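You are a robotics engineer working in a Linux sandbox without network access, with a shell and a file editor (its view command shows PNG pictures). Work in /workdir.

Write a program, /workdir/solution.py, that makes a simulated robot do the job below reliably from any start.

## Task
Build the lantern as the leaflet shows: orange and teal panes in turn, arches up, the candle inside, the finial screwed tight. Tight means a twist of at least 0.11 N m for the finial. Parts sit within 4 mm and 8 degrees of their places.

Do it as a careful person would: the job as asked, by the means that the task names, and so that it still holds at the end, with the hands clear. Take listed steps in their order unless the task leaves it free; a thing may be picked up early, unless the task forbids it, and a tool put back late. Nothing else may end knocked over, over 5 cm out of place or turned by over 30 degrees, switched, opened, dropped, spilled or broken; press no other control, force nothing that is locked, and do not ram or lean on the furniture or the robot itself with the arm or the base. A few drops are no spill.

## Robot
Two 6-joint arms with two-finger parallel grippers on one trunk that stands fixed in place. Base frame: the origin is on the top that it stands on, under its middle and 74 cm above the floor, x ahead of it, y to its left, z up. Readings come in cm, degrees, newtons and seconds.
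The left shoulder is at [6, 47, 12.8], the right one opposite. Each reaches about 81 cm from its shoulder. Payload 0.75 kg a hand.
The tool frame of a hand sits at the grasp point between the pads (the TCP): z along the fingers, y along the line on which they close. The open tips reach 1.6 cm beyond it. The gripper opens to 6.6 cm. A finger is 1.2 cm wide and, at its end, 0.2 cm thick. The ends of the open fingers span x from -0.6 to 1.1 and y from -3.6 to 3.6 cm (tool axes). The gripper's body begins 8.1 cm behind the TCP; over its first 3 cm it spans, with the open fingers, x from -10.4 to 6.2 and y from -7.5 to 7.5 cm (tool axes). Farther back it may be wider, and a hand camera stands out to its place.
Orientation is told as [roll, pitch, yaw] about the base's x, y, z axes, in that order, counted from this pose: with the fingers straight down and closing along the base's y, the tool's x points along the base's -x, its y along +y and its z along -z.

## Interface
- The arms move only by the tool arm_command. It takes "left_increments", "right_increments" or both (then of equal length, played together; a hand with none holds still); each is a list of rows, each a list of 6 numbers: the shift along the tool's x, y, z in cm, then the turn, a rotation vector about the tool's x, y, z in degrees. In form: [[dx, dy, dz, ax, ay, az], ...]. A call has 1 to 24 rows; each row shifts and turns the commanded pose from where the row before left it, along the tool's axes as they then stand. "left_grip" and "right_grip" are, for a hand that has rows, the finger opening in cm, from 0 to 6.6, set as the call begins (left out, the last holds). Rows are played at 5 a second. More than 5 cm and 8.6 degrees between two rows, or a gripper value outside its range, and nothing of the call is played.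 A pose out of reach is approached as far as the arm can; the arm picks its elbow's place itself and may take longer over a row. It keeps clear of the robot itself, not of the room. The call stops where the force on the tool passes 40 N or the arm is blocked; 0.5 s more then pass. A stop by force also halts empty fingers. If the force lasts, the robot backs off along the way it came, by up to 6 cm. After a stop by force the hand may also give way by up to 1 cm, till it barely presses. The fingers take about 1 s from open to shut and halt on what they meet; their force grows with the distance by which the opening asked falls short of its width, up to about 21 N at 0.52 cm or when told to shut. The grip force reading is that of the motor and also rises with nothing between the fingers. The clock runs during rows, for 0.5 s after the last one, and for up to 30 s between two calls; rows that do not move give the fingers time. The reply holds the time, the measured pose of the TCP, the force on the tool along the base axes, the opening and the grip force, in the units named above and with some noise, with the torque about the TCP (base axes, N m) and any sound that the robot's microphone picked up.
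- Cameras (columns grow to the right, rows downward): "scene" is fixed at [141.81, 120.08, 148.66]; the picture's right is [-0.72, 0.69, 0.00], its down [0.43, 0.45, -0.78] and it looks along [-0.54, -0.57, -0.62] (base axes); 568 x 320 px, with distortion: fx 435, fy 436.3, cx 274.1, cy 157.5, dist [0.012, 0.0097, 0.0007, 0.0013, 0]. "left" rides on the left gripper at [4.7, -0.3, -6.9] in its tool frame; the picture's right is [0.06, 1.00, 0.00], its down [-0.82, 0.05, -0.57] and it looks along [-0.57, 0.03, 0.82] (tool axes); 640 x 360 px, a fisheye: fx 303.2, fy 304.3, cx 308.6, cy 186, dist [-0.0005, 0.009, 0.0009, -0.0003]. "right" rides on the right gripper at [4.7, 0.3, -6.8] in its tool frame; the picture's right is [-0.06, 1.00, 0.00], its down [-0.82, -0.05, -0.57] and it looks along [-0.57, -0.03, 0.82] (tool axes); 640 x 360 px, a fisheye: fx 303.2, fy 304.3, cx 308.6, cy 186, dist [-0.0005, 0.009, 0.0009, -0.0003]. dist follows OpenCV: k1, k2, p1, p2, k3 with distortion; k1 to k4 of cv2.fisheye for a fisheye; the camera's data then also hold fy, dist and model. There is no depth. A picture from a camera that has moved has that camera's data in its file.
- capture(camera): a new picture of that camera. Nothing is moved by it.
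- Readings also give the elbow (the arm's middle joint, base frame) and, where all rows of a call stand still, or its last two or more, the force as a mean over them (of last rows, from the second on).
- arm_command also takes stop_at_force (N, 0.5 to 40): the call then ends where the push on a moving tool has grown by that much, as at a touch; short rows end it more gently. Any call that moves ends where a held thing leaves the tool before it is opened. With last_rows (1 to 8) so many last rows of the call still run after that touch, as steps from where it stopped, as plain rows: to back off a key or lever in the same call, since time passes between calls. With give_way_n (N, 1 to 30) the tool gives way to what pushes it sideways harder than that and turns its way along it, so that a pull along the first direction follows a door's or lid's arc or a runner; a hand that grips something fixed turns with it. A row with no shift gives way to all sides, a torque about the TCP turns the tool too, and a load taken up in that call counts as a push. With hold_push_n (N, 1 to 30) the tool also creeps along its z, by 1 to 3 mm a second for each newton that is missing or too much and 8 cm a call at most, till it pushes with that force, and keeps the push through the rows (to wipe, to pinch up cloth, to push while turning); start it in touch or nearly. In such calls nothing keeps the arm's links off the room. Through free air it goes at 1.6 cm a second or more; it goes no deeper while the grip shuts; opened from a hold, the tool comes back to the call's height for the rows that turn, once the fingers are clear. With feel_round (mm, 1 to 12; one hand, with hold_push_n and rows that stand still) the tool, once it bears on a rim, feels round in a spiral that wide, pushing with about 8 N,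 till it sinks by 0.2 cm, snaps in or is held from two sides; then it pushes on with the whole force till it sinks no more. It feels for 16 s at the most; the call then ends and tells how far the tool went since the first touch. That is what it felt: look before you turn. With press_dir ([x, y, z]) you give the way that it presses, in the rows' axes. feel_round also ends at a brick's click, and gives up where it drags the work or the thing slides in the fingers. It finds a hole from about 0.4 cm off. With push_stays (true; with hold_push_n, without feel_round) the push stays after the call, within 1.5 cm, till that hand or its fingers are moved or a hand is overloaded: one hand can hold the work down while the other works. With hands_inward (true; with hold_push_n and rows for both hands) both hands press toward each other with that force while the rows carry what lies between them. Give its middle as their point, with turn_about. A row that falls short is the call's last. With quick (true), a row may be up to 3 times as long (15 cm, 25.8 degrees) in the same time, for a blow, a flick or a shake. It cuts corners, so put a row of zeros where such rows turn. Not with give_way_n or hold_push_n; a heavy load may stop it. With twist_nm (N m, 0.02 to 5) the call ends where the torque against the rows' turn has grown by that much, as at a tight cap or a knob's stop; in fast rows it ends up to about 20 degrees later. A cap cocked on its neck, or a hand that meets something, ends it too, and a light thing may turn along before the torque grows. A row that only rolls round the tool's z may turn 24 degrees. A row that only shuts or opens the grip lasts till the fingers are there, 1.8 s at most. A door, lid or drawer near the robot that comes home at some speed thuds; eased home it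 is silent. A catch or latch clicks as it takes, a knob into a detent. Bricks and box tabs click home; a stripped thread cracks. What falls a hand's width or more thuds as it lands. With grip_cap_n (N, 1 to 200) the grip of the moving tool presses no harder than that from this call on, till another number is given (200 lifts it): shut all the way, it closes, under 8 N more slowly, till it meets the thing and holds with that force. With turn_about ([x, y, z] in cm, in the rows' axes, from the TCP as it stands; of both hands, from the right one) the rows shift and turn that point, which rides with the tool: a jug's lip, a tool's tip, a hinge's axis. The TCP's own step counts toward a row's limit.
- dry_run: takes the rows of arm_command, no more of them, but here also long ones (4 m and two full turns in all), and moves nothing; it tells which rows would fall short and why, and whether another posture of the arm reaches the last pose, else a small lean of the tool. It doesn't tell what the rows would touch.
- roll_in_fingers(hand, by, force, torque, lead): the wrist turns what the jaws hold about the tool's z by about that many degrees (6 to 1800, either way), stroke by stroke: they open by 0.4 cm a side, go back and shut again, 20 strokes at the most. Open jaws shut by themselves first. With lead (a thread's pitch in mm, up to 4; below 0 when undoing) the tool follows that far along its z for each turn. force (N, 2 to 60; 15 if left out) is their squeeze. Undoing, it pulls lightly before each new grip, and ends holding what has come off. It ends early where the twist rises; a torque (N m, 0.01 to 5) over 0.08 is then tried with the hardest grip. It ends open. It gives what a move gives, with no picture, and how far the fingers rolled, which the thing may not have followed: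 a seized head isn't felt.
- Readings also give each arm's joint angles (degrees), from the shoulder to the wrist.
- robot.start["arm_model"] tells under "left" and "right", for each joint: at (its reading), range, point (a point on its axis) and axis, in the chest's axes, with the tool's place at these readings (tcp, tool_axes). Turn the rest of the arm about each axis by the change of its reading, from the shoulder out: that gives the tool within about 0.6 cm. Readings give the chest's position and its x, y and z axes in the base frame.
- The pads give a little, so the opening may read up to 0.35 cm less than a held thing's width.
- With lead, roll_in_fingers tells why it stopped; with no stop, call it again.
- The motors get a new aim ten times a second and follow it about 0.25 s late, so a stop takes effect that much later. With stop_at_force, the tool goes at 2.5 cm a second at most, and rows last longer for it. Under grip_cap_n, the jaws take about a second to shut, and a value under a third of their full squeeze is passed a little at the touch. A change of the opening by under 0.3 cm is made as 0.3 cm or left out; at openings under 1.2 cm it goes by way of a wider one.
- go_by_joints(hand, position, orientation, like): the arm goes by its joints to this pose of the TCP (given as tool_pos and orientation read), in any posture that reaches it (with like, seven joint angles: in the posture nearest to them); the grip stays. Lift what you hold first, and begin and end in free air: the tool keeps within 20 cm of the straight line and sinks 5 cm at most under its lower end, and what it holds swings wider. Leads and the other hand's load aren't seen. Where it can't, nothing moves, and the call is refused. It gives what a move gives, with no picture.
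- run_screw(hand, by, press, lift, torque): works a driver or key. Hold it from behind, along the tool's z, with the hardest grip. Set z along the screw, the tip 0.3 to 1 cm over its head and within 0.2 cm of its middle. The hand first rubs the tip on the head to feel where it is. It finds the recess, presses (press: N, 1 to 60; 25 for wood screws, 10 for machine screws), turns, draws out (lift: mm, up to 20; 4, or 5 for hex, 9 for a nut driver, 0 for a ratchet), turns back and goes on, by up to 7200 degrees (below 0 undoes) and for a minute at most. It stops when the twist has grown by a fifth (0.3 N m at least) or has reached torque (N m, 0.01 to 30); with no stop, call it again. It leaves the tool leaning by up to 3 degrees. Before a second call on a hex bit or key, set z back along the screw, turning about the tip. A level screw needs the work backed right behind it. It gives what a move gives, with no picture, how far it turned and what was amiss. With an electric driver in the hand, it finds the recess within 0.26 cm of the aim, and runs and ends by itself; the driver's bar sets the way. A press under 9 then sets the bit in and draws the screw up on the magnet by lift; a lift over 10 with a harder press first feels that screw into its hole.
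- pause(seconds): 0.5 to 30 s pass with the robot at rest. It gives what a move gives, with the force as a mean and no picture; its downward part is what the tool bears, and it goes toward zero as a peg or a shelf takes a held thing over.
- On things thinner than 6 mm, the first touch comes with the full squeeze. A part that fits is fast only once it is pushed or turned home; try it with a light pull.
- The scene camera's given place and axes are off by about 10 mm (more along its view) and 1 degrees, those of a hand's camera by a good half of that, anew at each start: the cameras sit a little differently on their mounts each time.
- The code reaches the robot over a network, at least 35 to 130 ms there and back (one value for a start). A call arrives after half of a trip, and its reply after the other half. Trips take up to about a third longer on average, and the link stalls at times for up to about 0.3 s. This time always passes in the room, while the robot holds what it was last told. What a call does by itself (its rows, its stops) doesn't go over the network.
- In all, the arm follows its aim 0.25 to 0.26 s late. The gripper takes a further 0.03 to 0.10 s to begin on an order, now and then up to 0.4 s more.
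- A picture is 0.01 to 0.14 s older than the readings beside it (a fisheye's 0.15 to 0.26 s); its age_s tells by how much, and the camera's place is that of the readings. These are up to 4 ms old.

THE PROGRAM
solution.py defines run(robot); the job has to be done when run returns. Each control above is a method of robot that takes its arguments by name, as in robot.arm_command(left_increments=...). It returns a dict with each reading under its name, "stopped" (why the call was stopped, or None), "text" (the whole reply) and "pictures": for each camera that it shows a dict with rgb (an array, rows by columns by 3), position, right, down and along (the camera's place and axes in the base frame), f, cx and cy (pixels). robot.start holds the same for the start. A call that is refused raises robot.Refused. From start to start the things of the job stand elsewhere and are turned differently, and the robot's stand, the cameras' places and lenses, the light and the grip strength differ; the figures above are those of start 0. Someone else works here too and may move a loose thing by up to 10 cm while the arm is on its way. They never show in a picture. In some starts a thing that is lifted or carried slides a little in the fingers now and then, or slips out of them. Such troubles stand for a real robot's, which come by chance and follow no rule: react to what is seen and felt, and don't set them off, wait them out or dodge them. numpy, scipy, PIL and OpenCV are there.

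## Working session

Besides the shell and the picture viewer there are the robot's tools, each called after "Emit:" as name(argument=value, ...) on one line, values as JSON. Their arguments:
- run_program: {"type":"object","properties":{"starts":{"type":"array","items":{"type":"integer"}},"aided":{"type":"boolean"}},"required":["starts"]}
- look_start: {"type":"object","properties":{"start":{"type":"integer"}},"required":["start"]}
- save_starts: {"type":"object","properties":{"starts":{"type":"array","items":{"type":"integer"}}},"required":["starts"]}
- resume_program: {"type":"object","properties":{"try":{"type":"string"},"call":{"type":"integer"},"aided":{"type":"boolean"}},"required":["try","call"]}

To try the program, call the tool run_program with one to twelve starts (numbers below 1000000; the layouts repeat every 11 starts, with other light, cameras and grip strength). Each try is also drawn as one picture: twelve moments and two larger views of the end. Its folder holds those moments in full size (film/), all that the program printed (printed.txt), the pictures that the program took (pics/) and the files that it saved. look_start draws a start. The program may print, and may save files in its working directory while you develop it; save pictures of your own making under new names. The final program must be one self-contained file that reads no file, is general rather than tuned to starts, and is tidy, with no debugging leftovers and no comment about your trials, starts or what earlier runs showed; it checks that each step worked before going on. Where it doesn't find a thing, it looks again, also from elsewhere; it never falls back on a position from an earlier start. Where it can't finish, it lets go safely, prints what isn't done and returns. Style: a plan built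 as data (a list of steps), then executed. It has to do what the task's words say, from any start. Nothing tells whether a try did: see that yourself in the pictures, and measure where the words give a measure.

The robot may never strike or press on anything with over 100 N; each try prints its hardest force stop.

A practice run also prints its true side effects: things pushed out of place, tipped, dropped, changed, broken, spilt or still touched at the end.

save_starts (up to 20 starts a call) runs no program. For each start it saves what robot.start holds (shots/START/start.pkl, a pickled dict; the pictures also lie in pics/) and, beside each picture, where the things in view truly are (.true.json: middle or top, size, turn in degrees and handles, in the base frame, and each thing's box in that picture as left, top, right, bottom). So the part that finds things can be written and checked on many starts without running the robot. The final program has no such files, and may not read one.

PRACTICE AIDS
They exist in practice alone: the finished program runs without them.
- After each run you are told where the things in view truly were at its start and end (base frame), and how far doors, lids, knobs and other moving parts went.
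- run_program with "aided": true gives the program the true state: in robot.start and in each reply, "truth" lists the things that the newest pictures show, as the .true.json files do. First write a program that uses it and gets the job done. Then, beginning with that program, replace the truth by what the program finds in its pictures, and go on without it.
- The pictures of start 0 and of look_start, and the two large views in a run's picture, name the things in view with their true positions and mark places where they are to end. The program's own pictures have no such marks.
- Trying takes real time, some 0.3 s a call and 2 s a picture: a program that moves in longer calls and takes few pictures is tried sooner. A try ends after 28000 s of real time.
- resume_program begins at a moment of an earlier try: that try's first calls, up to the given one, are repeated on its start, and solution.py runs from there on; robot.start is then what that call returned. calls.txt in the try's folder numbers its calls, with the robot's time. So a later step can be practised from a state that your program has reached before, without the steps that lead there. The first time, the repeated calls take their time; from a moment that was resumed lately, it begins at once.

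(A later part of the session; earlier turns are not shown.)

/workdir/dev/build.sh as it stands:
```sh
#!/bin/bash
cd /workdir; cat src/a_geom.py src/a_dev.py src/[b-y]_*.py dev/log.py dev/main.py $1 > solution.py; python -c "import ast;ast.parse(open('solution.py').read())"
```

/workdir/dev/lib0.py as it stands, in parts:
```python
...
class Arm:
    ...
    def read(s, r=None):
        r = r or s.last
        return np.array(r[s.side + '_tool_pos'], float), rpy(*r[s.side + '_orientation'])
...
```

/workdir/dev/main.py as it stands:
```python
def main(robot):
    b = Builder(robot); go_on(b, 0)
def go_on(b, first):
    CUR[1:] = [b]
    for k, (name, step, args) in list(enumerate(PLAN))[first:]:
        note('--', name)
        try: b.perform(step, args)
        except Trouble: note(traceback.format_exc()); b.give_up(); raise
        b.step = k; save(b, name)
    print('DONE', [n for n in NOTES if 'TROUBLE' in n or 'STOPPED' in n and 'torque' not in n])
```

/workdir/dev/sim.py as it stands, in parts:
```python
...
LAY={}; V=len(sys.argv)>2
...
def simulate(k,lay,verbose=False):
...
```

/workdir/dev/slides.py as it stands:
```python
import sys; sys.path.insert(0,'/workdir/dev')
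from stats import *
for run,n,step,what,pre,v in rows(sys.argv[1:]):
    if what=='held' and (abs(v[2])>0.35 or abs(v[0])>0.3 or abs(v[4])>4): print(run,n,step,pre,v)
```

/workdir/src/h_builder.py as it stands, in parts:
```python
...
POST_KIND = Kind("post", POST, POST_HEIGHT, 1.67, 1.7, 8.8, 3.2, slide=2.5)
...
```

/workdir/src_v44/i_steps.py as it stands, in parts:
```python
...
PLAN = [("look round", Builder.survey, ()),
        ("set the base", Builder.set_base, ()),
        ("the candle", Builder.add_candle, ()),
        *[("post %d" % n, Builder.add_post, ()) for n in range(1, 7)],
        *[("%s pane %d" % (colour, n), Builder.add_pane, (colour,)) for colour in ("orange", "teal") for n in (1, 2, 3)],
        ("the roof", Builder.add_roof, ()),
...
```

```bash
cd /workdir && cat dev/sim.py | head -70; cat dev/sums.py; grep -n "def awkwardness" -A22 src/*.py | cut -d: -f3- | cut -c1-160; grep -n "def hand_points" -A14 src/*.py | cut -c1-170
```

```text
"""kinematic dry run of the planner: perfect arm, perfect sight"""
exec(open('/workdir/dev/off.py').read())
import time
LAY={}; V=len(sys.argv)>2
for st in range(110,121):
    L=pickle.load(open('/workdir/runs/028_start%d/log.pkl'%st,'rb')); tr={}
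    for t in L['start']['truth']+[t for r in L['views'] for t in r['truth'] or []]: tr[t['name'], round(t['centre'][0]), round(t['centre'][1])] = t
    tr=list(tr.values()); g=lambda n:[t for t in tr if n in t['name']]; P=lambda n:upright(*np.mean([t['centre'][:2] for t in g(n)],0),0,g(n)[0]['yaw'])
    LAY[st%11]=dict(start=L['start'],base=P('lantern base'),candle=P('candle'),finial=P('finial'),roof=P('roof'),block=P('lantern post'),rack=P(' pane'))
class Sim(Builder):
    def look(s,arm): arm.hand=arm.pose; return arm
    def sight(s,*a,**k): return True
    def see_part(s,v,thing,key,kind): s.kind=kind; s.ex=(thing,key); return thing.pose_of(key)
    def see_load(s,*a): return 1.0
    def side_view(s,arm): return arm
    def check(s,*a): return True
    def screw(s,*a): return True
    def straighten_roof(s): pass
    def locate(s,*a): return True
def play(self,aims,grip=None,**o):
    b=self.b
    if grip is not None: self.width=grip if grip else (b.kind.width if b.kind else self.width-1.5)
    obs=Obstacles(b.solids(*b.ex) if b.ex[1] in b.ex[0].parts or b.ex[1] is None else b.solids()); hp=hand_points(self.width); other=b.arms[self is b.arms[0]]
    for aim in aims:
        for q in np.linspace(self.q,aim,3)[1:]:
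            P=self.pose_at(q); b.gap=min(b.gap,obs.gaps(apply(P,hp)).min()) if b.kind else b.gap; b.lean[self.sign>0]=max(b.lean[self.sign>0],self.lean(q))
            if V and b.kind and obs.gaps(apply(P,hp)).min()<-0.25: print('   hand',b.step,P[:3,3].round(1),apply(P,hp)[obs.gaps(apply(P,hp)).argmin()].round(1),obs.gaps(apply(P,hp)).min().round(1))
            if V and self.load and np.linalg.norm((P-self.pose)[:2,3])>0.3 and len(aims)>6:
                pts=apply(P@self.load.held,self.load.kind.shape.lines[::3,:3]); g=obs.gaps(pts)
                if g.min()<0.3: print('   load',b.step,P[:3,3].round(1),pts[g.argmin()].round(1),g.min().round(1))
            if self.load and np.linalg.norm((P-self.pose)[:2,3])>0.3 and len(aims)>6: b.lgap=min(b.lgap,obs.gaps(apply(P@self.load.held,self.load.kind.shape.lines[::3,:3])).min())
            g=Obstacles(moved_solids(other.pose,[HAND_HULL])).gaps(apply(P,hp)).min(); b.agap=min(b.agap,g)
            if V and g<2.5: print('   arms',b.step,self.side,self.load is not None,P[:3,3].round(1),other.pose[:3,3].round(1),g.round(1))
        self.q=self.aim=aim.copy()
    self.reply={'stopped':None,self.side+'_wrist_force':[0,0,0]}; return True
Arm.play=play; Arm.gets_to=lambda *a: True
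def simulate(k,lay,verbose=False):
    global note
    out=[]; note=lambda *a:out.append(a)
    b=Sim(FakeRobot(lay['start'])); b.kind=None; b.ex=(Thing('',MAST,0),None); b.lean=[0,0]; b.agap=99; b.gap=b.lgap=9
    for n in ('base','candle','finial','roof','block','rack'): getattr(b,n).pose=lay[n].copy()
    for a in b.arms: a.b=b
    b.colours={i:'orange' if r<3 else 'teal' for r,i in enumerate(sorted(range(6),key=lambda i:abs(b.rack.pose_of(i)[1,3])))}
    for a in sorted(b.arms,key=lambda a:-abs(a.pose[1,3])): b.park(a)
    for a in b.arms:
        for l in LOOKOUTS: b.look_round(a,l)
    line='%s survey lean %.1f'%(k,max(b.lean))
    for a in b.arms: a.room=MOST_ROOM if -a.sign*lay['start']['pictures']['scene']['position'][1]>70 else 10 if (a is b.arm_for(b.rack))!=(k==7) else 13.5
    line+=' room%s'%[a.room for a in b.arms]; t0=time.time()
    for name,f,args in PLAN[1:]:
        b.gap=b.lgap=9; out.clear(); b.step=name
        try: getattr(b,f.__name__)(*args)
        except Trouble as e: import traceback; line+=' TROUBLE %s %s'%(name,[(f.name,f.lineno) for f in traceback.extract_tb(e.__traceback__)][2:]); break
        G=[o for o in out if o[0]=='  grasp']
        if name=='set the base': line+=' base%s'%np.r_[b.base.pose[:2,3],wrap(yaw_of(b.base.pose)-yaw_of(lay['base']))].round(1)
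        elif G: line+=' %s%s:%.0f/p%d'%(name.split()[-1][0] if name[:3]=='the' else name[0],'*'*(len(G)-1),G[-1][1],G[-1][2])+('!h%.1f'%b.gap if b.gap<0.25 else '')+('!l%.1f'%b.lgap if b.lgap<0.3 else '')+''.join('<%.1f>'%o[1] for o in out if o[0]=='  watch')
    print(line,'lean',np.round(b.lean,1),'arms %.0f'%b.agap,'%.0fs'%(time.time()-t0),flush=True)
if __name__=='__main__':
    for k in eval(sys.argv[1]): simulate(k,LAY[k])
import sys,re
for f in sys.argv[1:]:
  for l in open(f):
    w=l.split()
    if len(w)<3 or w[1]!='survey': print(l[:200].rstrip()); continue
    bad=[x for x in re.findall(r'\w\**:\d+/p-?\d+(?:![hl]-?[\d.]+)*',l) if re.search(r'![hl]-',x) or int(re.search(r':(\d+)',x).group(1))>15]
    print(w[0],bad,*re.findall(r'TROUBLE.*(?= lean)',l),re.search(r'lean \[.*',l).group(0))
def awkwardness(arm, T, heights, points, obstacles):
src/g_things.py-91-    """How unfit the pose T is for the arm, when the hand has to rise from it by these heights."""
src/g_things.py-92-    cost = 0.0

src/g_things.py-94-        q = arm.joints_for(shift(z=height) @ T)

src/g_things.py-96-            return np.inf
src/g_things.py-97-        cost = max(cost, (q[5] / 110) ** 2 + (max(abs(q[5]) - 150, 0) / 6) ** 2 + (max(50 - q[2], 0) / 12) ** 2)
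src/g_things.py-98-    gaps = np.min([obstacles.gaps(apply(T, points) + [0, 0, height]) for height in (0, 2, 4)], 0)

src/g_things.py-100-        return np.inf

src/g_things.py-102-
src/g_things.py-103-
src/g_things.py:44:def hand_points(width):
src/g_things.py-45-    """Points on the outside of the fingers and on the underside of the gripper's body."""
src/g_things.py-46-    depth = np.arange(0.0, 9.7, 1.2)
src/g_things.py-47-    across = width / 2 + 0.2 + 0.51 * depth + 2.0 * (depth > 4.6)
src/g_things.py-48-    fingers = [np.c_[x * (0.55 + 0.36 * depth), y * np.minimum(across, 7.5), -depth] for x in (-1, 0, 1) for y in (-1, 1)]
src/g_things.py-49-    body = grid(np.linspace(-10.6, 6, 9), np.linspace(-7.5, 7.5, 9), [-9.7])
src/g_things.py-50-    return np.vstack(fingers + [body[(np.abs(body[:, 0]) < 3) | (np.abs(body[:, 1]) < 4)]])
src/g_things.py-51-
src/g_things.py-52-
src/g_things.py-53-class Obstacles:
src/g_things.py-54-    def __init__(self, solids):
src/g_things.py-55-        self.planes = np.vstack(solids)
src/g_things.py-56-        self.starts = np.cumsum([0] + [len(s) for s in solids[:-1]])
src/g_things.py-57-
src/g_things.py-58-    def gaps(self, points):
```

```bash
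cd /workdir && sed -i 's/    def side_view(s,arm): return arm/    def side_view(s,*a): return None/' dev/sim.py && cat > tmp/t22.py <<'E'
import sys
h=float(sys.argv[1]); sys.argv=sys.argv[:1]; __name__='x'
exec(open('/workdir/dev/sim.py').read())
POST_KIND.grip_height=h; POST_KIND.slide=11.3-h
PLAN[:]=PLAN[:9]
for k in range(11): simulate(k,LAY[k])
E
(python tmp/t22.py 8.8 > tmp/a.txt &  python tmp/t22.py 7.8 > tmp/b.txt; wait); python tmp/t22.py 8.2 > tmp/c.txt; for f in a c b; do sed -E 's/survey.*base\[[^]]*\]//; s/<[0-9.]+>//g; s/ lean.*//' tmp/$f.txt | cut -c1-150; echo; done
```

```text
0  c:0/p0 p:2/p5 p:1/p-5 p:1/p5 p:0/p0 p:0/p0 p:0/p0
1  c:0/p0 p:3/p5 p:1/p-5 p:0/p5 p:0/p0 p:0/p0 p:0/p0
2  c:0/p0 p:2/p5 p:0/p-5 p:1/p5 p:0/p0 p:0/p0 p:0/p0
3  c:0/p0 p:2/p5 p:0/p-5 p:1/p5 p:0/p5 p:4/p15 p:4/p15
4  c:0/p0 p:2/p5 p:1/p-5!h0.2 p:1/p5 p:1/p5 p:4/p15 p:6/p20
5  c:0/p0 p:2/p5 p:1/p-5!h0.2 p:2/p10 p:2/p10 p:8/p20 p:10/p25
6  c:1/p5 p:1/p0 p:0/p0 p:1/p5 p:0/p0 p:0/p0 p:1/p5
7  c:2/p5 p:3/p-5 p:1/p-5 p:1/p5 p:1/p5 p:0/p0 p:1/p5
8  c:0/p0 p:3/p5 p:0/p-5 p:1/p5 p:0/p0 p:0/p0 p:0/p0
9  c:0/p0 p:2/p5 p:2/p0 p:0/p0 p:2/p10 p:2/p10 p:0/p0
10  c:0/p0 p:2/p-5 p:1/p-5 p:0/p5 p:0/p0 p:0/p0 p:0/p5

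0  c:0/p0 p:2/p5 p:1/p0 p:1/p5 p:0/p0 p:0/p0 p:0/p0
1  c:0/p0 p:3/p5 p:1/p-5 p:0/p5 p:1/p5 p:0/p0 p:0/p0
2  c:0/p0 p:2/p5 p:1/p0 p:1/p5 p:0/p0 p:0/p0 p:0/p0
3  c:0/p0 p:2/p5 p:0/p0 p:1/p5 p:0/p5 p:4/p15 p:4/p15
4  c:0/p0 p:2/p5 p:2/p5 p:1/p5 p:1/p5 p:4/p15 p:7/p20
5  c:0/p0 p:2/p5 p:2/p5 p:2/p10 p:2/p10 p:9/p20 p:10/p25
6  c:1/p5 p:1/p0 p:1/p0 p:1/p5 p:0/p0 p:0/p0 p:1/p5
7  c:2/p5 p:3/p-5 p:1/p-5 p:1/p5 p:1/p5 p:0/p0 p:1/p5
8  c:0/p0 p:2/p5 p:1/p0 p:1/p5 p:0/p0 p:0/p0 p:0/p0
9  c:0/p0 p:2/p5 p:5/p-5 p:0/p0 p:2/p10 p:2/p10 p:0/p0
10  c:0/p0 p:2/p-5 p:1/p-5 p:0/p5 p:0/p0 p:0/p0 p:0/p5

0  c:0/p0 p:2/p5 p:1/p0 p:1/p5 p:0/p0 p:0/p0 p:0/p0
1  c:0/p0 p:3/p5 p:1/p-5 p:0/p5 p:1/p5 p:0/p0 p:0/p0
2  c:0/p0 p:2/p5 p:1/p0 p:1/p5 p:0/p0 p:0/p0 p:0/p0
3  c:0/p0 p:2/p5 p:0/p0 p:1/p5 p:0/p5 p:4/p15 p:4/p15
4  c:0/p0 p:2/p5 p:2/p0 p:1/p5 p:1/p5 p:4/p15 p:7/p20
5  c:0/p0 p:2/p5 p:2/p0 p:2/p10 p:2/p10 p:10/p20!h0.2 p:10/p25
6  c:1/p5 p:1/p0 p:1/p0 p:1/p5 p:0/p0 p:0/p0 p:1/p5
7  c:2/p5 p:2/p-5 p:1/p-5 p:1/p5 p:1/p5 p:0/p0 p:1/p5
8  c:0/p0 p:2/p5 p:1/p0 p:1/p5 p:0/p0 p:0/p0 p:0/p0
9  c:0/p0 p:2/p5 p:5/p-5!h0.2 p:0/p0 p:2/p10 p:2/p10 p:0/p0
10  c:0/p0 p:2/p-5 p:1/p-5 p:0/p5 p:0/p0 p:0/p0 p:0/p5
```

```bash
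cd /workdir && dev/build.sh && cp -r src src_v45
```

```text
(no output)
```

Emit:
run_program(starts=[281,282,283,284,285,289], aided=true)

```text
start 281: the program ran to its end; ended at 1501 s after 928 calls; force stops 0; side effects: none; picture: runs/047_start281/film.png
truly, at the start (base frame, cm): lantern base middle [15.9, -3.9, 1.3], turned 75.0 degrees; lantern post middle [23.1, -33.7, 7.1], turned 164.0 degrees; orange pane middle [19.7, 10.2, 5.9], turned 179.0 degrees; lantern post middle [24.5, -28.8, 7.1], turned 164.0 degrees; orange pane middle [19.8, 13.8, 5.9], turned 179.0 degrees; lantern post middle [25.8, -24.0, 7.1], turned 164.0 degrees; orange pane middle [19.8, 17.4, 5.9], turned 179.0 degrees; lantern post middle [18.3, -32.3, 7.1], turned 164.0 degrees; teal pane middle [19.9, 21.0, 5.9], turned 179.0 degrees; lantern post middle [19.7, -27.5, 7.1], turned 164.0 degrees; teal pane middle [19.9, 24.6, 5.9], turned 179.0 degrees; lantern post middle [21.0, -22.7, 7.1], turned 164.0 degrees; teal pane middle [20.0, 28.2, 5.9], turned 179.0 degrees; battery candle middle [11.0, -25.3, 3.9], turned 58.0 degrees; lantern roof middle [5.4, 21.7, 4.1], turned 93.0 degrees; finial middle [1.5, -27.3, 1.9], turned 85.0 degrees
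truly, at the end (base frame, cm): lantern base middle [16.6, -0.7, 1.3], turned 100.0 degrees; lantern post middle [11.6, -4.8, 7.3], turned -141.0 degrees; orange pane middle [18.6, 4.5, 8.0], turned 160.0 degrees; lantern post middle [15.5, 5.7, 7.3], turned -141.0 degrees; orange pane middle [20.1, -5.1, 8.0], turned -141.0 degrees; lantern post middle [17.7, -7.1, 7.3], turned 159.0 degrees; lantern post middle [22.7, -3.0, 7.3], turned -140.0 degrees; teal pane middle [14.5, -5.9, 8.0], turned -20.0 degrees; lantern post middle [21.6, 3.4, 7.3], turned 160.0 degrees; teal pane middle [22.1, 0.1, 8.0], turned -80.0 degrees; lantern roof middle [16.6, -0.8, 16.7], turned 38.0 degrees; finial middle [16.6, -0.8, 21.8], turned -133.0 degrees; post block middle [22.0, -28.2, 1.2], turned 74.0 degrees; pane rack middle [19.8, 19.4, 1.1], turned 89.0 degrees
DONE []

start 282: the program ran to its end; ended at 1342 s after 730 calls; force stops 0; side effects: none; picture: runs/047_start282/film.png
truly, at the start (base frame, cm): lantern base middle [18.4, 3.3, 1.3], turned 116.0 degrees; lantern post middle [24.1, -27.8, 7.1], turned 151.0 degrees; orange pane middle [27.8, 20.4, 5.9], turned 166.0 degrees; lantern post middle [26.5, -23.4, 7.1], turned 151.0 degrees; orange pane middle [28.6, 23.9, 5.9], turned 166.0 degrees; lantern post middle [28.9, -19.0, 7.1], turned 151.0 degrees; orange pane middle [29.4, 27.4, 5.9], turned 166.0 degrees; lantern post middle [19.7, -25.4, 7.1], turned 151.0 degrees; teal pane middle [30.3, 30.9, 5.9], turned 166.0 degrees; lantern post middle [22.1, -21.0, 7.1], turned 151.0 degrees; teal pane middle [31.1, 34.4, 5.9], turned 166.0 degrees; lantern post middle [24.5, -16.6, 7.1], turned 151.0 degrees; teal pane middle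 [32.0, 37.9, 5.9], turned 166.0 degrees; battery candle middle [-2.1, -8.1, 3.9], turned 99.0 degrees; lantern roof middle [5.9, 26.2, 4.1], turned 92.0 degrees; post block middle [24.3, -22.2, 1.2], turned 61.0 degrees
truly, at the end (base frame, cm): lantern base middle [17.9, 2.0, 1.3], turned 115.0 degrees; lantern post middle [20.7, -3.9, 7.3], turned 175.0 degrees; orange pane middle [23.1, 4.3, 8.0], turned 114.0 degrees; lantern post middle [24.4, 1.4, 7.3], turned -125.0 degrees; lantern post middle [21.7, 7.3, 7.3], turned 54.0 degrees; orange pane middle [17.3, -3.6, 8.0], turned 174.0 degrees; lantern post middle [14.2, -3.3, 7.3], turned -125.0 degrees; teal pane middle [18.5, 7.6, 8.0], turned 175.0 degrees; lantern post middle [11.5, 2.6, 7.3], turned 174.0 degrees; lantern post middle [15.2, 7.9, 7.3], turned 114.0 degrees; teal pane middle [22.5, -1.3, 8.0], turned 54.0 degrees; lantern roof middle [17.9, 2.0, 16.7], turned 115.0 degrees; finial middle [17.9, 2.0, 21.8], turned -102.0 degrees; pane rack middle [29.9, 29.1, 1.1], turned 76.0 degrees; post block middle [24.3, -22.2, 1.2], turned 61.0 degrees
DONE []

start 283: the program ran to its end; ended at 1295 s after 731 calls; force stops 0; side effects: none; picture: runs/047_start283/film.png
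truly, at the start (base frame, cm): lantern base middle [18.8, -1.0, 1.3], turned 94.0 degrees; lantern post middle [21.2, -29.3, 7.1], turned 154.0 degrees; orange pane middle [29.2, 12.9, 5.9], turned -165.0 degrees; lantern post middle [23.4, -24.8, 7.1], turned 154.0 degrees; orange pane middle [28.3, 16.4, 5.9], turned -165.0 degrees; lantern post middle [25.6, -20.3, 7.1], turned 154.0 degrees; orange pane middle [27.3, 19.8, 5.9], turned -165.0 degrees; lantern post middle [16.7, -27.2, 7.1], turned 154.0 degrees; teal pane middle [26.4, 23.3, 5.9], turned -165.0 degrees; lantern post middle [18.9, -22.7, 7.1], turned 154.0 degrees; teal pane middle [25.5, 26.8, 5.9], turned -165.0 degrees; lantern post middle [21.1, -18.2, 7.1], turned 154.0 degrees; teal pane middle [24.6, 30.3, 5.9], turned -165.0 degrees; battery candle middle [0.9, -17.0, 3.9], turned 58.0 degrees; lantern roof middle [8.7, 24.2, 4.1], turned 74.0 degrees; finial middle [5.9, -34.1, 1.9], turned 110.0 degrees
truly, at the end (base frame, cm): lantern base middle [17.2, 1.2, 1.3], turned 98.0 degrees; lantern post middle [12.1, -2.8, 7.3], turned -142.0 degrees; orange pane middle [19.4, 6.4, 8.0], turned 157.0 degrees; lantern post middle [11.2, 3.7, 7.3], turned 157.0 degrees; lantern post middle [16.4, 7.6, 7.3], turned -23.0 degrees; orange pane middle [20.6, -3.3, 8.0], turned -143.0 degrees; lantern post middle [18.1, -5.2, 7.3], turned 158.0 degrees; lantern post middle [23.2, -1.3, 7.3], turned -143.0 degrees; teal pane middle [15.0, -3.9, 8.0], turned 158.0 degrees; lantern post middle [22.4, 5.2, 7.3], turned 157.0 degrees; teal pane middle [22.8, 1.9, 8.0], turned 97.0 degrees; lantern roof middle [17.2, 1.1, 16.7], turned 97.0 degrees; finial middle [17.2, 1.1, 21.8], turned -148.0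 degrees; pane rack middle [26.7, 22.0, 1.1], turned 105.0 degrees; post block middle [21.1, -23.8, 1.2], turned 64.0 degrees
DONE []

start 284: the program ran to its end; ended at 1340 s after 742 calls; force stops 0; side effects: none; picture: runs/047_start284/film.png
truly, at the start (base frame, cm): lantern base middle [15.0, -5.7, 1.3], turned 92.0 degrees; lantern post middle [25.4, -36.9, 7.1], turned -149.0 degrees; orange pane middle [22.1, 10.9, 5.9], turned 161.0 degrees; lantern post middle [22.8, -32.6, 7.1], turned -149.0 degrees; orange pane middle [23.3, 14.3, 5.9], turned 161.0 degrees; lantern post middle [20.3, -28.3, 7.1], turned -149.0 degrees; orange pane middle [24.5, 17.7, 5.9], turned 161.0 degrees; lantern post middle [21.1, -39.5, 7.1], turned -149.0 degrees; teal pane middle [25.6, 21.1, 5.9], turned 161.0 degrees; lantern post middle [18.5, -35.2, 7.1], turned -149.0 degrees; teal pane middle [26.8, 24.5, 5.9], turned 161.0 degrees; lantern post middle [16.0, -30.9, 7.1], turned -149.0 degrees; teal pane middle [28.0, 27.9, 5.9], turned 161.0 degrees; lantern roof middle [7.7, 15.3, 4.1], turned 94.0 degrees; pane rack middle [25.1, 19.4, 1.1], turned 71.0 degrees; post block middle [20.7, -33.9, 1.2], turned 121.0 degrees
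truly, at the end (base frame, cm): lantern base middle [16.9, 1.2, 1.3], turned 92.0 degrees; lantern post middle [11.1, 4.2, 7.3], turned -88.0 degrees; orange pane middle [19.5, 6.1, 8.0], turned 152.0 degrees; lantern post middle [22.3, 4.7, 7.3], turned -88.0 degrees; lantern post middle [16.6, 7.7, 7.3], turned -28.0 degrees; orange pane middle [19.8, -3.6, 8.0], turned 32.0 degrees; lantern post middle [17.1, -5.3, 7.3], turned -88.0 degrees; teal pane middle [14.0, 5.9, 8.0], turned 32.0 degrees; lantern post middle [11.4, -2.3, 7.3], turned -149.0 degrees; teal pane middle [14.2, -3.7, 8.0], turned 152.0 degrees; lantern post middle [22.6, -1.8, 7.3], turned -148.0 degrees; teal pane middle [22.5, 1.3, 8.0], turned 92.0 degrees; lantern roof middle [16.8, 1.1, 16.7], turned 92.0 degrees; finial middle [16.8, 1.1, 21.8], turned -106.0 degrees; post block middle [20.7, -33.9, 1.2], turned 121.0 degrees; pane rack middle [25.1, 19.5, 1.1], turned 71.0 degrees
DONE ["546  STOPPED stopped in row 4 (right hand): the force on the tool changed by as much as was asked; the commanded pose now lies on the row's line, as far along as the tool got", "701  STOPPED stopped in row 2 (left hand): the force on the tool changed by as much as was asked; the commanded pose now lies on the row's line, as far along as the tool got"]

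start 285: the program ran to its end; ended at 1325 s after 751 calls; force stops 0; side effects: none; picture: runs/047_start285/film.png
truly, at the start (base frame, cm): lantern base middle [19.6, -4.1, 1.3], turned 71.0 degrees; lantern post middle [23.3, -34.6, 7.1], turned 143.0 degrees; orange pane middle [23.6, 11.7, 5.9], turned 167.0 degrees; lantern post middle [26.3, -30.6, 7.1], turned 143.0 degrees; orange pane middle [24.4, 15.2, 5.9], turned 167.0 degrees; lantern post middle [29.3, -26.6, 7.1], turned 143.0 degrees; orange pane middle [25.2, 18.8, 5.9], turned 167.0 degrees; lantern post middle [19.3, -31.6, 7.1], turned 143.0 degrees; teal pane middle [26.0, 22.3, 5.9], turned 167.0 degrees; lantern post middle [22.3, -27.6, 7.1], turned 143.0 degrees; teal pane middle [26.9, 25.8, 5.9], turned 167.0 degrees; lantern post middle [25.3, -23.6, 7.1], turned 143.0 degrees; teal pane middle [27.7, 29.3, 5.9], turned 167.0 degrees; battery candle middle [4.7, -21.3, 3.9], turned 83.0 degrees; lantern roof middle [3.0, 21.2, 4.1], turned 87.0 degrees; finial middle [12.9, -33.4, 1.9], turned 98.0 degrees
truly, at the end (base frame, cm): lantern base middle [18.4, 0.9, 1.3], turned 50.0 degrees; lantern post middle [20.6, -5.2, 7.3], turned 170.0 degrees; orange pane middle [23.7, 2.7, 8.0], turned 110.0 degrees; lantern post middle [24.8, -0.3, 7.3], turned -130.0 degrees; lantern post middle [22.6, 5.8, 7.3], turned 50.0 degrees; orange pane middle [17.3, -4.6, 8.0], turned -10.0 degrees; lantern post middle [14.2, -4.1, 7.3], turned -131.0 degrees; teal pane middle [19.5, 6.4, 8.0], turned 169.0 degrees; lantern post middle [16.2, 6.9, 7.3], turned 109.0 degrees; teal pane middle [22.6, -2.8, 8.0], turned 50.0 degrees; lantern roof middle [18.3,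 0.7, 16.7], turned 110.0 degrees; finial middle [18.3, 0.7, 21.8], turned -49.0 degrees; post block middle [24.3, -29.1, 1.2], turned 53.0 degrees; pane rack middle [25.7, 20.8, 1.1], turned 77.0 degrees
DONE ["580  STOPPED stopped in row 4 (right hand): the force on the tool changed by as much as was asked; the commanded pose now lies on the row's line, as far along as the tool got"]

start 289: the program ran to its end; ended at 1375 s after 742 calls; force stops 0; side effects: none; picture: runs/047_start289/film.png
truly, at the start (base frame, cm): lantern base middle [15.0, 4.0, 1.3], turned -89.0 degrees; lantern post middle [3.9, 28.4, 7.1], turned 17.0 degrees; orange pane middle [4.3, -9.8, 5.9], turned -14.0 degrees; lantern post middle [5.4, 23.6, 7.1], turned 17.0 degrees; orange pane middle [3.4, -13.3, 5.9], turned -14.0 degrees; lantern post middle [6.8, 18.9, 7.1], turned 17.0 degrees; orange pane middle [2.6, -16.8, 5.9], turned -14.0 degrees; lantern post middle [8.7, 29.9, 7.1], turned 17.0 degrees; teal pane middle [1.7, -20.2, 5.9], turned -14.0 degrees; lantern post middle [10.2, 25.1, 7.1], turned 17.0 degrees; teal pane middle [0.8, -23.7, 5.9], turned -14.0 degrees; lantern post middle [11.6, 20.3, 7.1], turned 17.0 degrees; teal pane middle [-0.1, -27.2, 5.9], turned -14.0 degrees; battery candle middle [26.6, 23.1, 3.9], turned -78.0 degrees; lantern roof middle [30.1, -23.0, 4.1], turned -69.0 degrees; finial middle [33.1, 26.0, 1.9], turned -107.0 degrees
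truly, at the end (base frame, cm): lantern base middle [16.5, -1.1, 1.3], turned -102.0 degrees; lantern post middle [11.7, 3.2, 7.3], turned 18.0 degrees; orange pane middle [20.3, 3.0, 8.0], turned -42.0 degrees; lantern post middle [10.3, -3.1, 7.3], turned 78.0 degrees; orange pane middle [11.0, 0.1, 8.0], turned -103.0 degrees; lantern post middle [15.2, -7.4, 7.3], turned -102.0 degrees; orange pane middle [18.1, -6.5, 8.0], turned -162.0 degrees; lantern post middle [17.8, 5.2, 7.3], turned 77.0 degrees; teal pane middle [14.8, 4.2, 8.0], turned 17.0 degrees; lantern post middle [22.7, 0.9, 7.3], turned 18.0 degrees; teal pane middle [12.7, -5.2, 8.0], turned -43.0 degrees; lantern post middle [21.3, -5.4, 7.3], turned -42.0 degrees; teal pane middle [22.0, -2.3, 8.0], turned -102.0 degrees; lantern roof middle [16.5, -1.1, 16.7], turned -42.0 degrees; finial middle [16.5, -1.1, 21.8], turned 9.0 degrees; post block middle [7.8, 24.5, 1.2], turned -73.0 degrees
DONE []
```

```bash
cd /workdir; grep "^== state" runs/047_start281/notes.txt | awk '{print $3}' | tr '\n' ' '; echo; python dev/pecks.py '047*'; python dev/slides.py '047*'; awk '/-- straighten/,0' runs/047_start284/notes.txt | cut -c1-130
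```

```text
47 160 296 345 379 414 450 481 513 548 583 620 652 690 729 764 893 924 928 
candle 6 [(1, 6)]
   left mean [-0.01 -0.04  0.93 -0.22 -0.04  0.08] sd [0.04 0.06 0.09 0.28 0.3  0.06]
post 36 [(1, 34), (2, 1), (3, 1)]
   left mean [0.01 0.01 1.14 0.09 0.01 0.1 ] sd [0.06 0.05 0.19 0.35 0.31 0.39]
pane 36 [(1, 34), (2, 2)]
   left mean [ 0.    0.   10.25  0.07  0.03 -0.02] sd [0.07 0.07 0.19 0.32 0.33 0.2 ]
roof 6 [(1, 6)]
   left mean [ 0.03  0.01  0.21  0.2  -0.05 -0.06] sd [0.04 0.05 0.1  0.25 0.1  0.07]
the finial 6 [(1, 6)]
047_start281 post 1 3 1.5 0 225 | 1.05 [38. 17. 21.] 16 | [-0.19 -0.16  1.17] 0.65
047_start281 668 pane [0.78, 188.0] [ 0.1   0.   -0.49 -0.11  1.84  0.31]
047_start282 185 post [0.78, 229.0] [-0.01  0.04 -2.88 -0.33  0.16  1.92]
047_start282 258 post [0.75, 208.0] [ 0.06  0.02 -2.38 -0.53 -0.14  0.13]
047_start282 535 roof [0.8, 338.0] [-0.   -0.01 -0.51 -0.05  0.38 -4.16]
047_start283 74 candle [0.81, 140.0] [-0.    0.01 -0.36 -0.06 -0.09  0.02]
047_start284 482 pane [0.68, 197.0] [ 0.17 -0.01  0.44  0.54  1.41 -0.03]
047_start284 495 pane [0.78, 36.0] [ 0.04  0.01 -0.13 -0.01  7.15  0.65]
047_start285 481 pane [0.77, 223.0] [-0.04 -0.01 -0.61 -0.13 -0.45 -0.3 ]
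047_start289 121 post [0.71, 187.0] [ 0.13 -0.09 -3.28 -0.22 -1.47  5.66]
047_start289 362 pane [0.71, 169.0] [ 0.1  -0.02 -0.43  0.2  -0.48 -0.  ]
689-- straighten the roof
691  watch 7.68 [27. 15. 17.] 81
692  anchor 0.68 367 [-0.09 -0.11  0.14 -0.    0.03  6.66]
692  roof 0.67 240 [ 0.25  0.12  0.12 -0.44 -0.19 -6.65]
695  watch 7.68 [ 26. -12.  17.] 118
696  anchor 0.75 380 [ 0.24  0.04  0.07 -0.9  -0.65  7.1 ]
696  roof 0.64 216 [ 0.1  -0.31  0.06  0.69  0.62 -7.11]
696  error [ 0.09  0.01 -6.88] [0.07 0.05]
700  top 0.73 241 [ 0.03  0.15 -0.09  0.22  0.04  6.73]
701  STOPPED stopped in row 2 (left hand): the force on the tool changed by as much as was asked; the commanded pose now lies on t
708  watch 7.68 [27. 15. 17.] 81
709  anchor 0.67 336 [-0.09 -0.16  0.26 -0.01  0.16  6.64]
709  roof 0.62 213 [ 0.26  0.12  0.12 -0.41 -0.33 -6.25]
712  watch 7.68 [ 26. -12.  17.] 118
713  anchor 0.73 373 [ 0.18  0.1   0.09 -0.8  -0.58  7.18]
713  roof 0.64 214 [ 0.09 -0.31  0.07  0.64  0.56 -7.23]
713  error [ 0.08  0.01 -6.74] [0.07 0.05]
717  top 0.74 239 [-0.05  0.17  0.02  0.24  0.15  6.57]
726  shifted [ 0.    0.04 -0.11 -0.04 -0.01 -0.33]
733  watch 7.68 [27. 15. 17.] 81
734  anchor 0.74 392 [ 0.1  -0.07  0.42 -0.36 -0.05  7.39]
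734  roof 0.62 213 [ 0.2   0.12 -0.07  0.09 -0.39 -0.21]
737  watch 7.68 [ 26. -12.  17.] 118
738  anchor 0.73 373 [ 0.14 -0.02  0.22 -0.25  0.07  7.76]
738  roof 0.66 224 [-0.04 -0.16 -0.13 -0.11  0.01 -0.49]
738  error [-0.03  0.01 -0.35] [-0.03 -0.  ]
== state 738 straighten the roof t=1322
738-- clear the hands
== state 742 clear the hands t=1340
```

```bash
cd /workdir && awk '/-- set the base/,/== state 345/' runs/047_start281/notes.txt | grep -v " find \| anchor" | cut -c1-125; grep -c MISSED runs/04[2-7]*/notes.txt | grep -v ":0"
```

```text
47-- set the base
47  goal [0.  3.5 0. ] 24 5.5 107.7
49  sight base 0.95 220 [-0.01  0.04 -0.    0.03  0.31  0.07]
51  sight base 0.92 201 [ 0.04  0.01 -0.    0.01  0.1   0.06]
56  slid 1 [ 0.1   0.07  0.05 -0.32  0.15  0.72]
60  sight base 0.97 244 [ 0.18  0.1  -0.03  0.07  0.39 -2.46]
60  goal [-1.   1.5  0. ] 6 2.8 22.6
62  sight base 0.93 252 [-0.03 -0.04  0.01 -0.02 -0.3  -0.1 ]
64  sight base 0.87 198 [-0.05 -0.02 -0.12 -0.22  0.26  0.  ]
70  slid 2 [-0.27 -0.82  0.03  0.31 -0.26  1.03]
74  sight base 0.94 271 [-0.16  0.16 -0.01  0.02  0.17  4.69]
74  goal [-0.5  0.   0. ] 3 3.2 10.1
76  sight base 0.92 250 [ 0.04 -0.02  0.01  0.04 -0.07  0.1 ]
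78  sight base 0.9 206 [-0.02  0.04 -0.03 -0.08  0.16 -0.03]
85  slid 2 [-0.21 -0.45  0.    0.14 -0.23  0.67]
89  sight base 0.93 261 [0.05 0.05 0.02 0.18 0.03 0.66]
89  goal [-0.5  0.   0. ] 3 3.0 9.7
91  sight base 0.94 257 [-0.04 -0.06 -0.02 -0.11  0.05  0.07]
93  sight base 0.87 200 [ 0.01  0.03 -0.03 -0.16  0.12 -0.07]
99  slid 2 [-0.22 -0.45 -0.    0.07 -0.02  0.26]
103  sight base 0.93 263 [-0.01  0.02  0.01  0.07  0.1   0.26]
103  goal [-0.5  0.   0. ] 3 3.3 9.6
105  sight base 0.92 252 [ 0.01  0.01  0.02 -0.01 -0.03  0.07]
107  sight base 0.86 198 [ 0.01 -0.01 -0.05 -0.14  0.12 -0.02]
113  slid 2 [-0.22 -0.46 -0.01 -0.01 -0.11  0.39]
117  sight base 0.92 266 [0.01 0.06 0.04 0.08 0.05 0.36]
117  goal [-0.5  0.   0. ] 3 3.1 9.3
119  sight base 0.95 258 [-0.   -0.01 -0.04 -0.01  0.03  0.02]
121  sight base 0.87 198 [-0.    0.02 -0.03 -0.13  0.12 -0.01]
127  slid 2 [-0.21 -0.46 -0.01 -0.01 -0.    0.22]
131  sight base 0.92 263 [ 0.01  0.05 -0.    0.12  0.08  0.17]
131  goal [-0.5  0.   0. ] 3 3.1 8.8
133  sight base 0.93 257 [-0.02 -0.02 -0.01 -0.04  0.05  0.02]
135  sight base 0.89 204 [ 0.04  0.04 -0.02 -0.12  0.03  0.03]
141  slid 2 [-0.21 -0.45 -0.03  0.06 -0.18  0.29]
145  sight base 0.94 265 [-0.01 -0.01  0.    0.06  0.08  0.26]
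145  goal [-0.5  0.   0. ] 3 3.2 8.9
147  sight base 0.94 257 [-0.    0.01 -0.   -0.01  0.07 -0.  ]
149  sight base 0.88 203 [ 0.02  0.06 -0.01 -0.08 -0.03  0.01]
156  slid 2 [-0.24 -0.45 -0.02  0.   -0.23  0.26]
160  sight base 0.94 270 [-0.04 -0.03 -0.02  0.04  0.15  0.24]
== state 160 set the base t=246
160-- the candle
160  goal [-0.5  0.   0. ] 3 3.3 8.3
162  sight base 0.94 260 [ 0.03 -0.05 -0.1  -0.09 -0.01 -0.23]
164  sight base 0.9 204 [-0.02  0.07  0.08  0.02  0.07  0.26]
170  slid 2 [-0.12 -0.48  0.04  0.13 -0.06  1.1 ]
174  sight base 0.94 268 [0.07 0.08 0.02 0.09 0.02 0.79]
174  goal [-0.5  0.   0. ] 3 3.2 8.9
176  sight base 0.92 257 [-0.02 -0.04 -0.07 -0.03  0.12  0.05]
178  sight base 0.88 197 [-0.05  0.02 -0.02 -0.09  0.14  0.02]
185  slid 2 [-0.23 -0.46 -0.01  0.06 -0.14  0.32]
189  sight base 0.94 270 [0.04 0.05 0.02 0.03 0.02 0.23]
189  goal [-0.5  0.   0. ] 3 3.3 8.6
191  sight base 0.93 254 [-0.   -0.   -0.02  0.05  0.1   0.01]
193  sight base 0.85 193 [-0.02  0.02 -0.03 -0.1   0.12 -0.  ]
199  slid 2 [-0.21 -0.45  0.01 -0.02 -0.    0.3 ]
203  sight base 0.92 266 [0.06 0.04 0.03 0.05 0.03 0.32]
203  goal [0. 0. 0.] 3 3.3 8.1
205  sight base 0.93 256 [-0.   -0.02 -0.03  0.    0.08  0.06]
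207  sight base 0.87 198 [-0.01  0.01 -0.03 -0.05  0.06 -0.03]
211  slid 0 [ 0.01 -0.    0.01 -0.1   0.01  0.08]
215  sight base 0.94 253 [ 0.01 -0.01  0.    0.19  0.14  0.06]
215  goal [-0.5  0.   0. ] 3 3.4 8.3
217  sight base 0.93 251 [-0.01  0.01 -0.02 -0.11 -0.04  0.07]
219  sight base 0.88 200 [ 0.01  0.02  0.01 -0.15  0.12 -0.1 ]
225  slid 2 [-0.22 -0.46  0.02  0.17 -0.2   0.38]
229  sight base 0.92 261 [0.01 0.05 0.03 0.04 0.01 0.45]
229  goal [0. 0. 0.] 3 3.2 7.4
231  sight base 0.94 257 [ 0.02 -0.05 -0.05  0.07  0.13 -0.04]
233  sight base 0.89 202 [-0.03  0.01  0.   -0.21  0.04  0.04]
238  slid 0 [-0.   -0.   -0.01  0.   -0.    0.  ]
242  sight base 0.94 250 [0.01 0.01 0.02 0.07 0.07 0.03]
242  goal [0. 0. 0.] 3 3.2 7.7
244  sight base 0.92 249 [ 0.01 -0.   -0.   -0.03 -0.03 -0.09]
246  sight base 0.87 197 [-0.02  0.03 -0.06 -0.07  0.19  0.  ]
250  slid 0 [-0.01 -0.01  0.   -0.   -0.    0.02]
254  sight base 0.94 249 [-0.01 -0.02  0.02  0.13  0.14  0.1 ]
254  goal [0. 0. 0.] 3 3.2 7.6
256  sight base 0.93 253 [-0.02 -0.02 -0.03  0.02 -0.06 -0.06]
258  sight base 0.88 200 [ 0.01  0.02 -0.02 -0.17  0.23 -0.01]
263  slid 0 [ 0.  0.  0. -0. -0.  0.]
267  sight base 0.92 245 [ 0.01 -0.02 -0.01  0.1   0.19 -0.  ]
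267  grasp 0.1 0 120
270  sight candle 0.81 81 [0.25 0.1  0.12 0.15 0.19 0.  ]
275  width 3.63 [-0.05 -0.09  0.03  0.26 -0.14  0.18]
277  watch 2.02 [ 9. 13. 12.] 35
279  sight base 0.96 152 [ 0.01 -0.   -0.03  0.04 -0.08  0.07]
280  held 0.62 104 [ 0.06 -0.08 -0.04 -0.24 -0.09  0.09] near 0.62
282  sight base 0.92 130 [-0.01  0.03 -0.03 -0.12  0.24  0.13]
283  held 0.61 102 [ 0.01 -0.   -0.02  0.02 -0.01  0.01] near 0.61
283  hover [ 0.03 -0.06  2.75 -0.06 -0.08 -0.11]
284  settled [-0.02 -0.01  1.82 -0.06  0.05 -0.1 ]
285  sink 0.87 [ 0.05 -0.05  0.83 -0.04 -0.05  0.07] 
286  sight base 0.9 121 [ 0.01 -0.06 -0.01 -0.13 -0.1  -0.11]
287  held 0.65 77 [ 0.   -0.    0.01  0.01  0.59 -0.01] near 0.62
287  left [ 0.01 -0.09  0.85 -0.66 -0.21  0.17]
288  sink 0.0 [-0.04  0.01  0.17 -0.1   0.22 -0.09] 
289  sight base 0.87 122 [-0.    0.07  0.06  0.15  0.05 -0.03]
290  held 0.75 83 [ 0.01 -0.   -0.   -0.06 -0.14 -0.01] near 0.75
290  left [ 0.03  0.03  0.1   0.1   0.09 -0.06]
294  sight base 0.93 225 [-0.01 -0.07 -0.01  0.14 -0.17 -0.01]
295  check 0.77 120 [ 0.07 -0.07  0.07 -0.18  0.12 -0.  ]
== state 296 the candle t=398
296-- post 1
297  grasp 1.5 0 225
300  sight post block 0.8 355 [-0.05  0.03  0.04  0.1  -0.05  0.23]
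300  part 0.77 128 [-0.01 -0.   -0.03  0.04  0.04  0.19]
303  width 1.71 [ 0.05  0.03  0.14 -0.18  0.06 -0.07]
306  watch 1.05 [38. 17. 21.] 16
309  sight base 0.87 114 [-0.12 -0.02  0.   -0.31  0.17 -0.09]
310  held 0.65 170 [ 0.06  0.02  0.11 -0.01 -2.37 -0.42] near 0.60
312  sight base 0.85 140 [ 0.05  0.02  0.    0.34 -0.45 -0.04]
313  held 0.63 167 [ 0.03 -0.   -0.07  0.21  0.86  0.13] near 0.63
313  hover [-0.18  0.1   3.39  0.68 -0.65  0.12]
318  settled [ 0.09  0.17  1.72  0.39 -0.34 -0.02]
319  sink 1.1 [-0.03  0.01  1.71 -0.08  0.18  0.02] 
320  sink 1.1 [-0.22 -0.12  1.67 -0.61  0.91  0.01] 
322  sight base 0.86 131 [ 0.01 -0.   -0.03 -0.46  0.11 -0.08]
323  held 0.61 167 [ 0.04 -0.01 -0.01 -0.02  1.84  0.1 ] near 0.61
323  hover [ 0.22  0.22  3.7   0.57 -0.78  0.08]
324  settled [ 0.01  0.04  1.85 -0.05 -0.12 -0.24]
325  sink 1.1 [-0.17 -0.08  1.79 -0.27  0.31 -0.02] 
326  sink 1.1 [-0.26 -0.2   1.52 -0.55  0.9   0.04] 
328  sight base 0.85 120 [0.02 0.06 0.06 0.07 0.28 0.09]
329  held 0.59 158 [-0.03  0.    0.02  0.02 -0.06  0.76] near 0.59
329  hover [ 0.07  0.03  3.49 -0.15  0.48  0.64]
332  settled [-0.03  0.06  2.14 -0.01  0.    0.17]
333  sink 1.1 [-0.04 -0.09  1.2  -0.05  0.17  0.04] 
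334  sight base 0.88 109 [-0.05 -0.04  0.    0.21  0.05 -0.08]
335  held 0.63 146 [-0.01  0.   -0.01  0.09 -0.61  0.5 ] near 0.63
335  left [-0.19 -0.16  1.17 -0.34  0.6   0.63]
336  sink 0.0 [-0.09 -0.21  0.28 -0.35  0.46  0.2 ] 
337  sink 0.0 [-0.1  -0.2   0.02 -0.43  0.39  0.18] 
338  sight base 0.88 118 [ 0.03  0.01 -0.   -0.01 -0.11  0.19]
339  held 0.67 148 [ 0.04 -0.   -0.02  0.02 -0.66  0.22] near 0.67
339  left [-0.25 -0.23 -0.   -0.91  0.75  0.2 ]
343  sight base 0.85 102 [-0.02 -0.02 -0.02 -0.04  0.19 -0.04]
344  check 0.6 170 [-0.06 -0.06 -0.21  0.01  0.12  0.41]
== state 345 post 1 t=458
```

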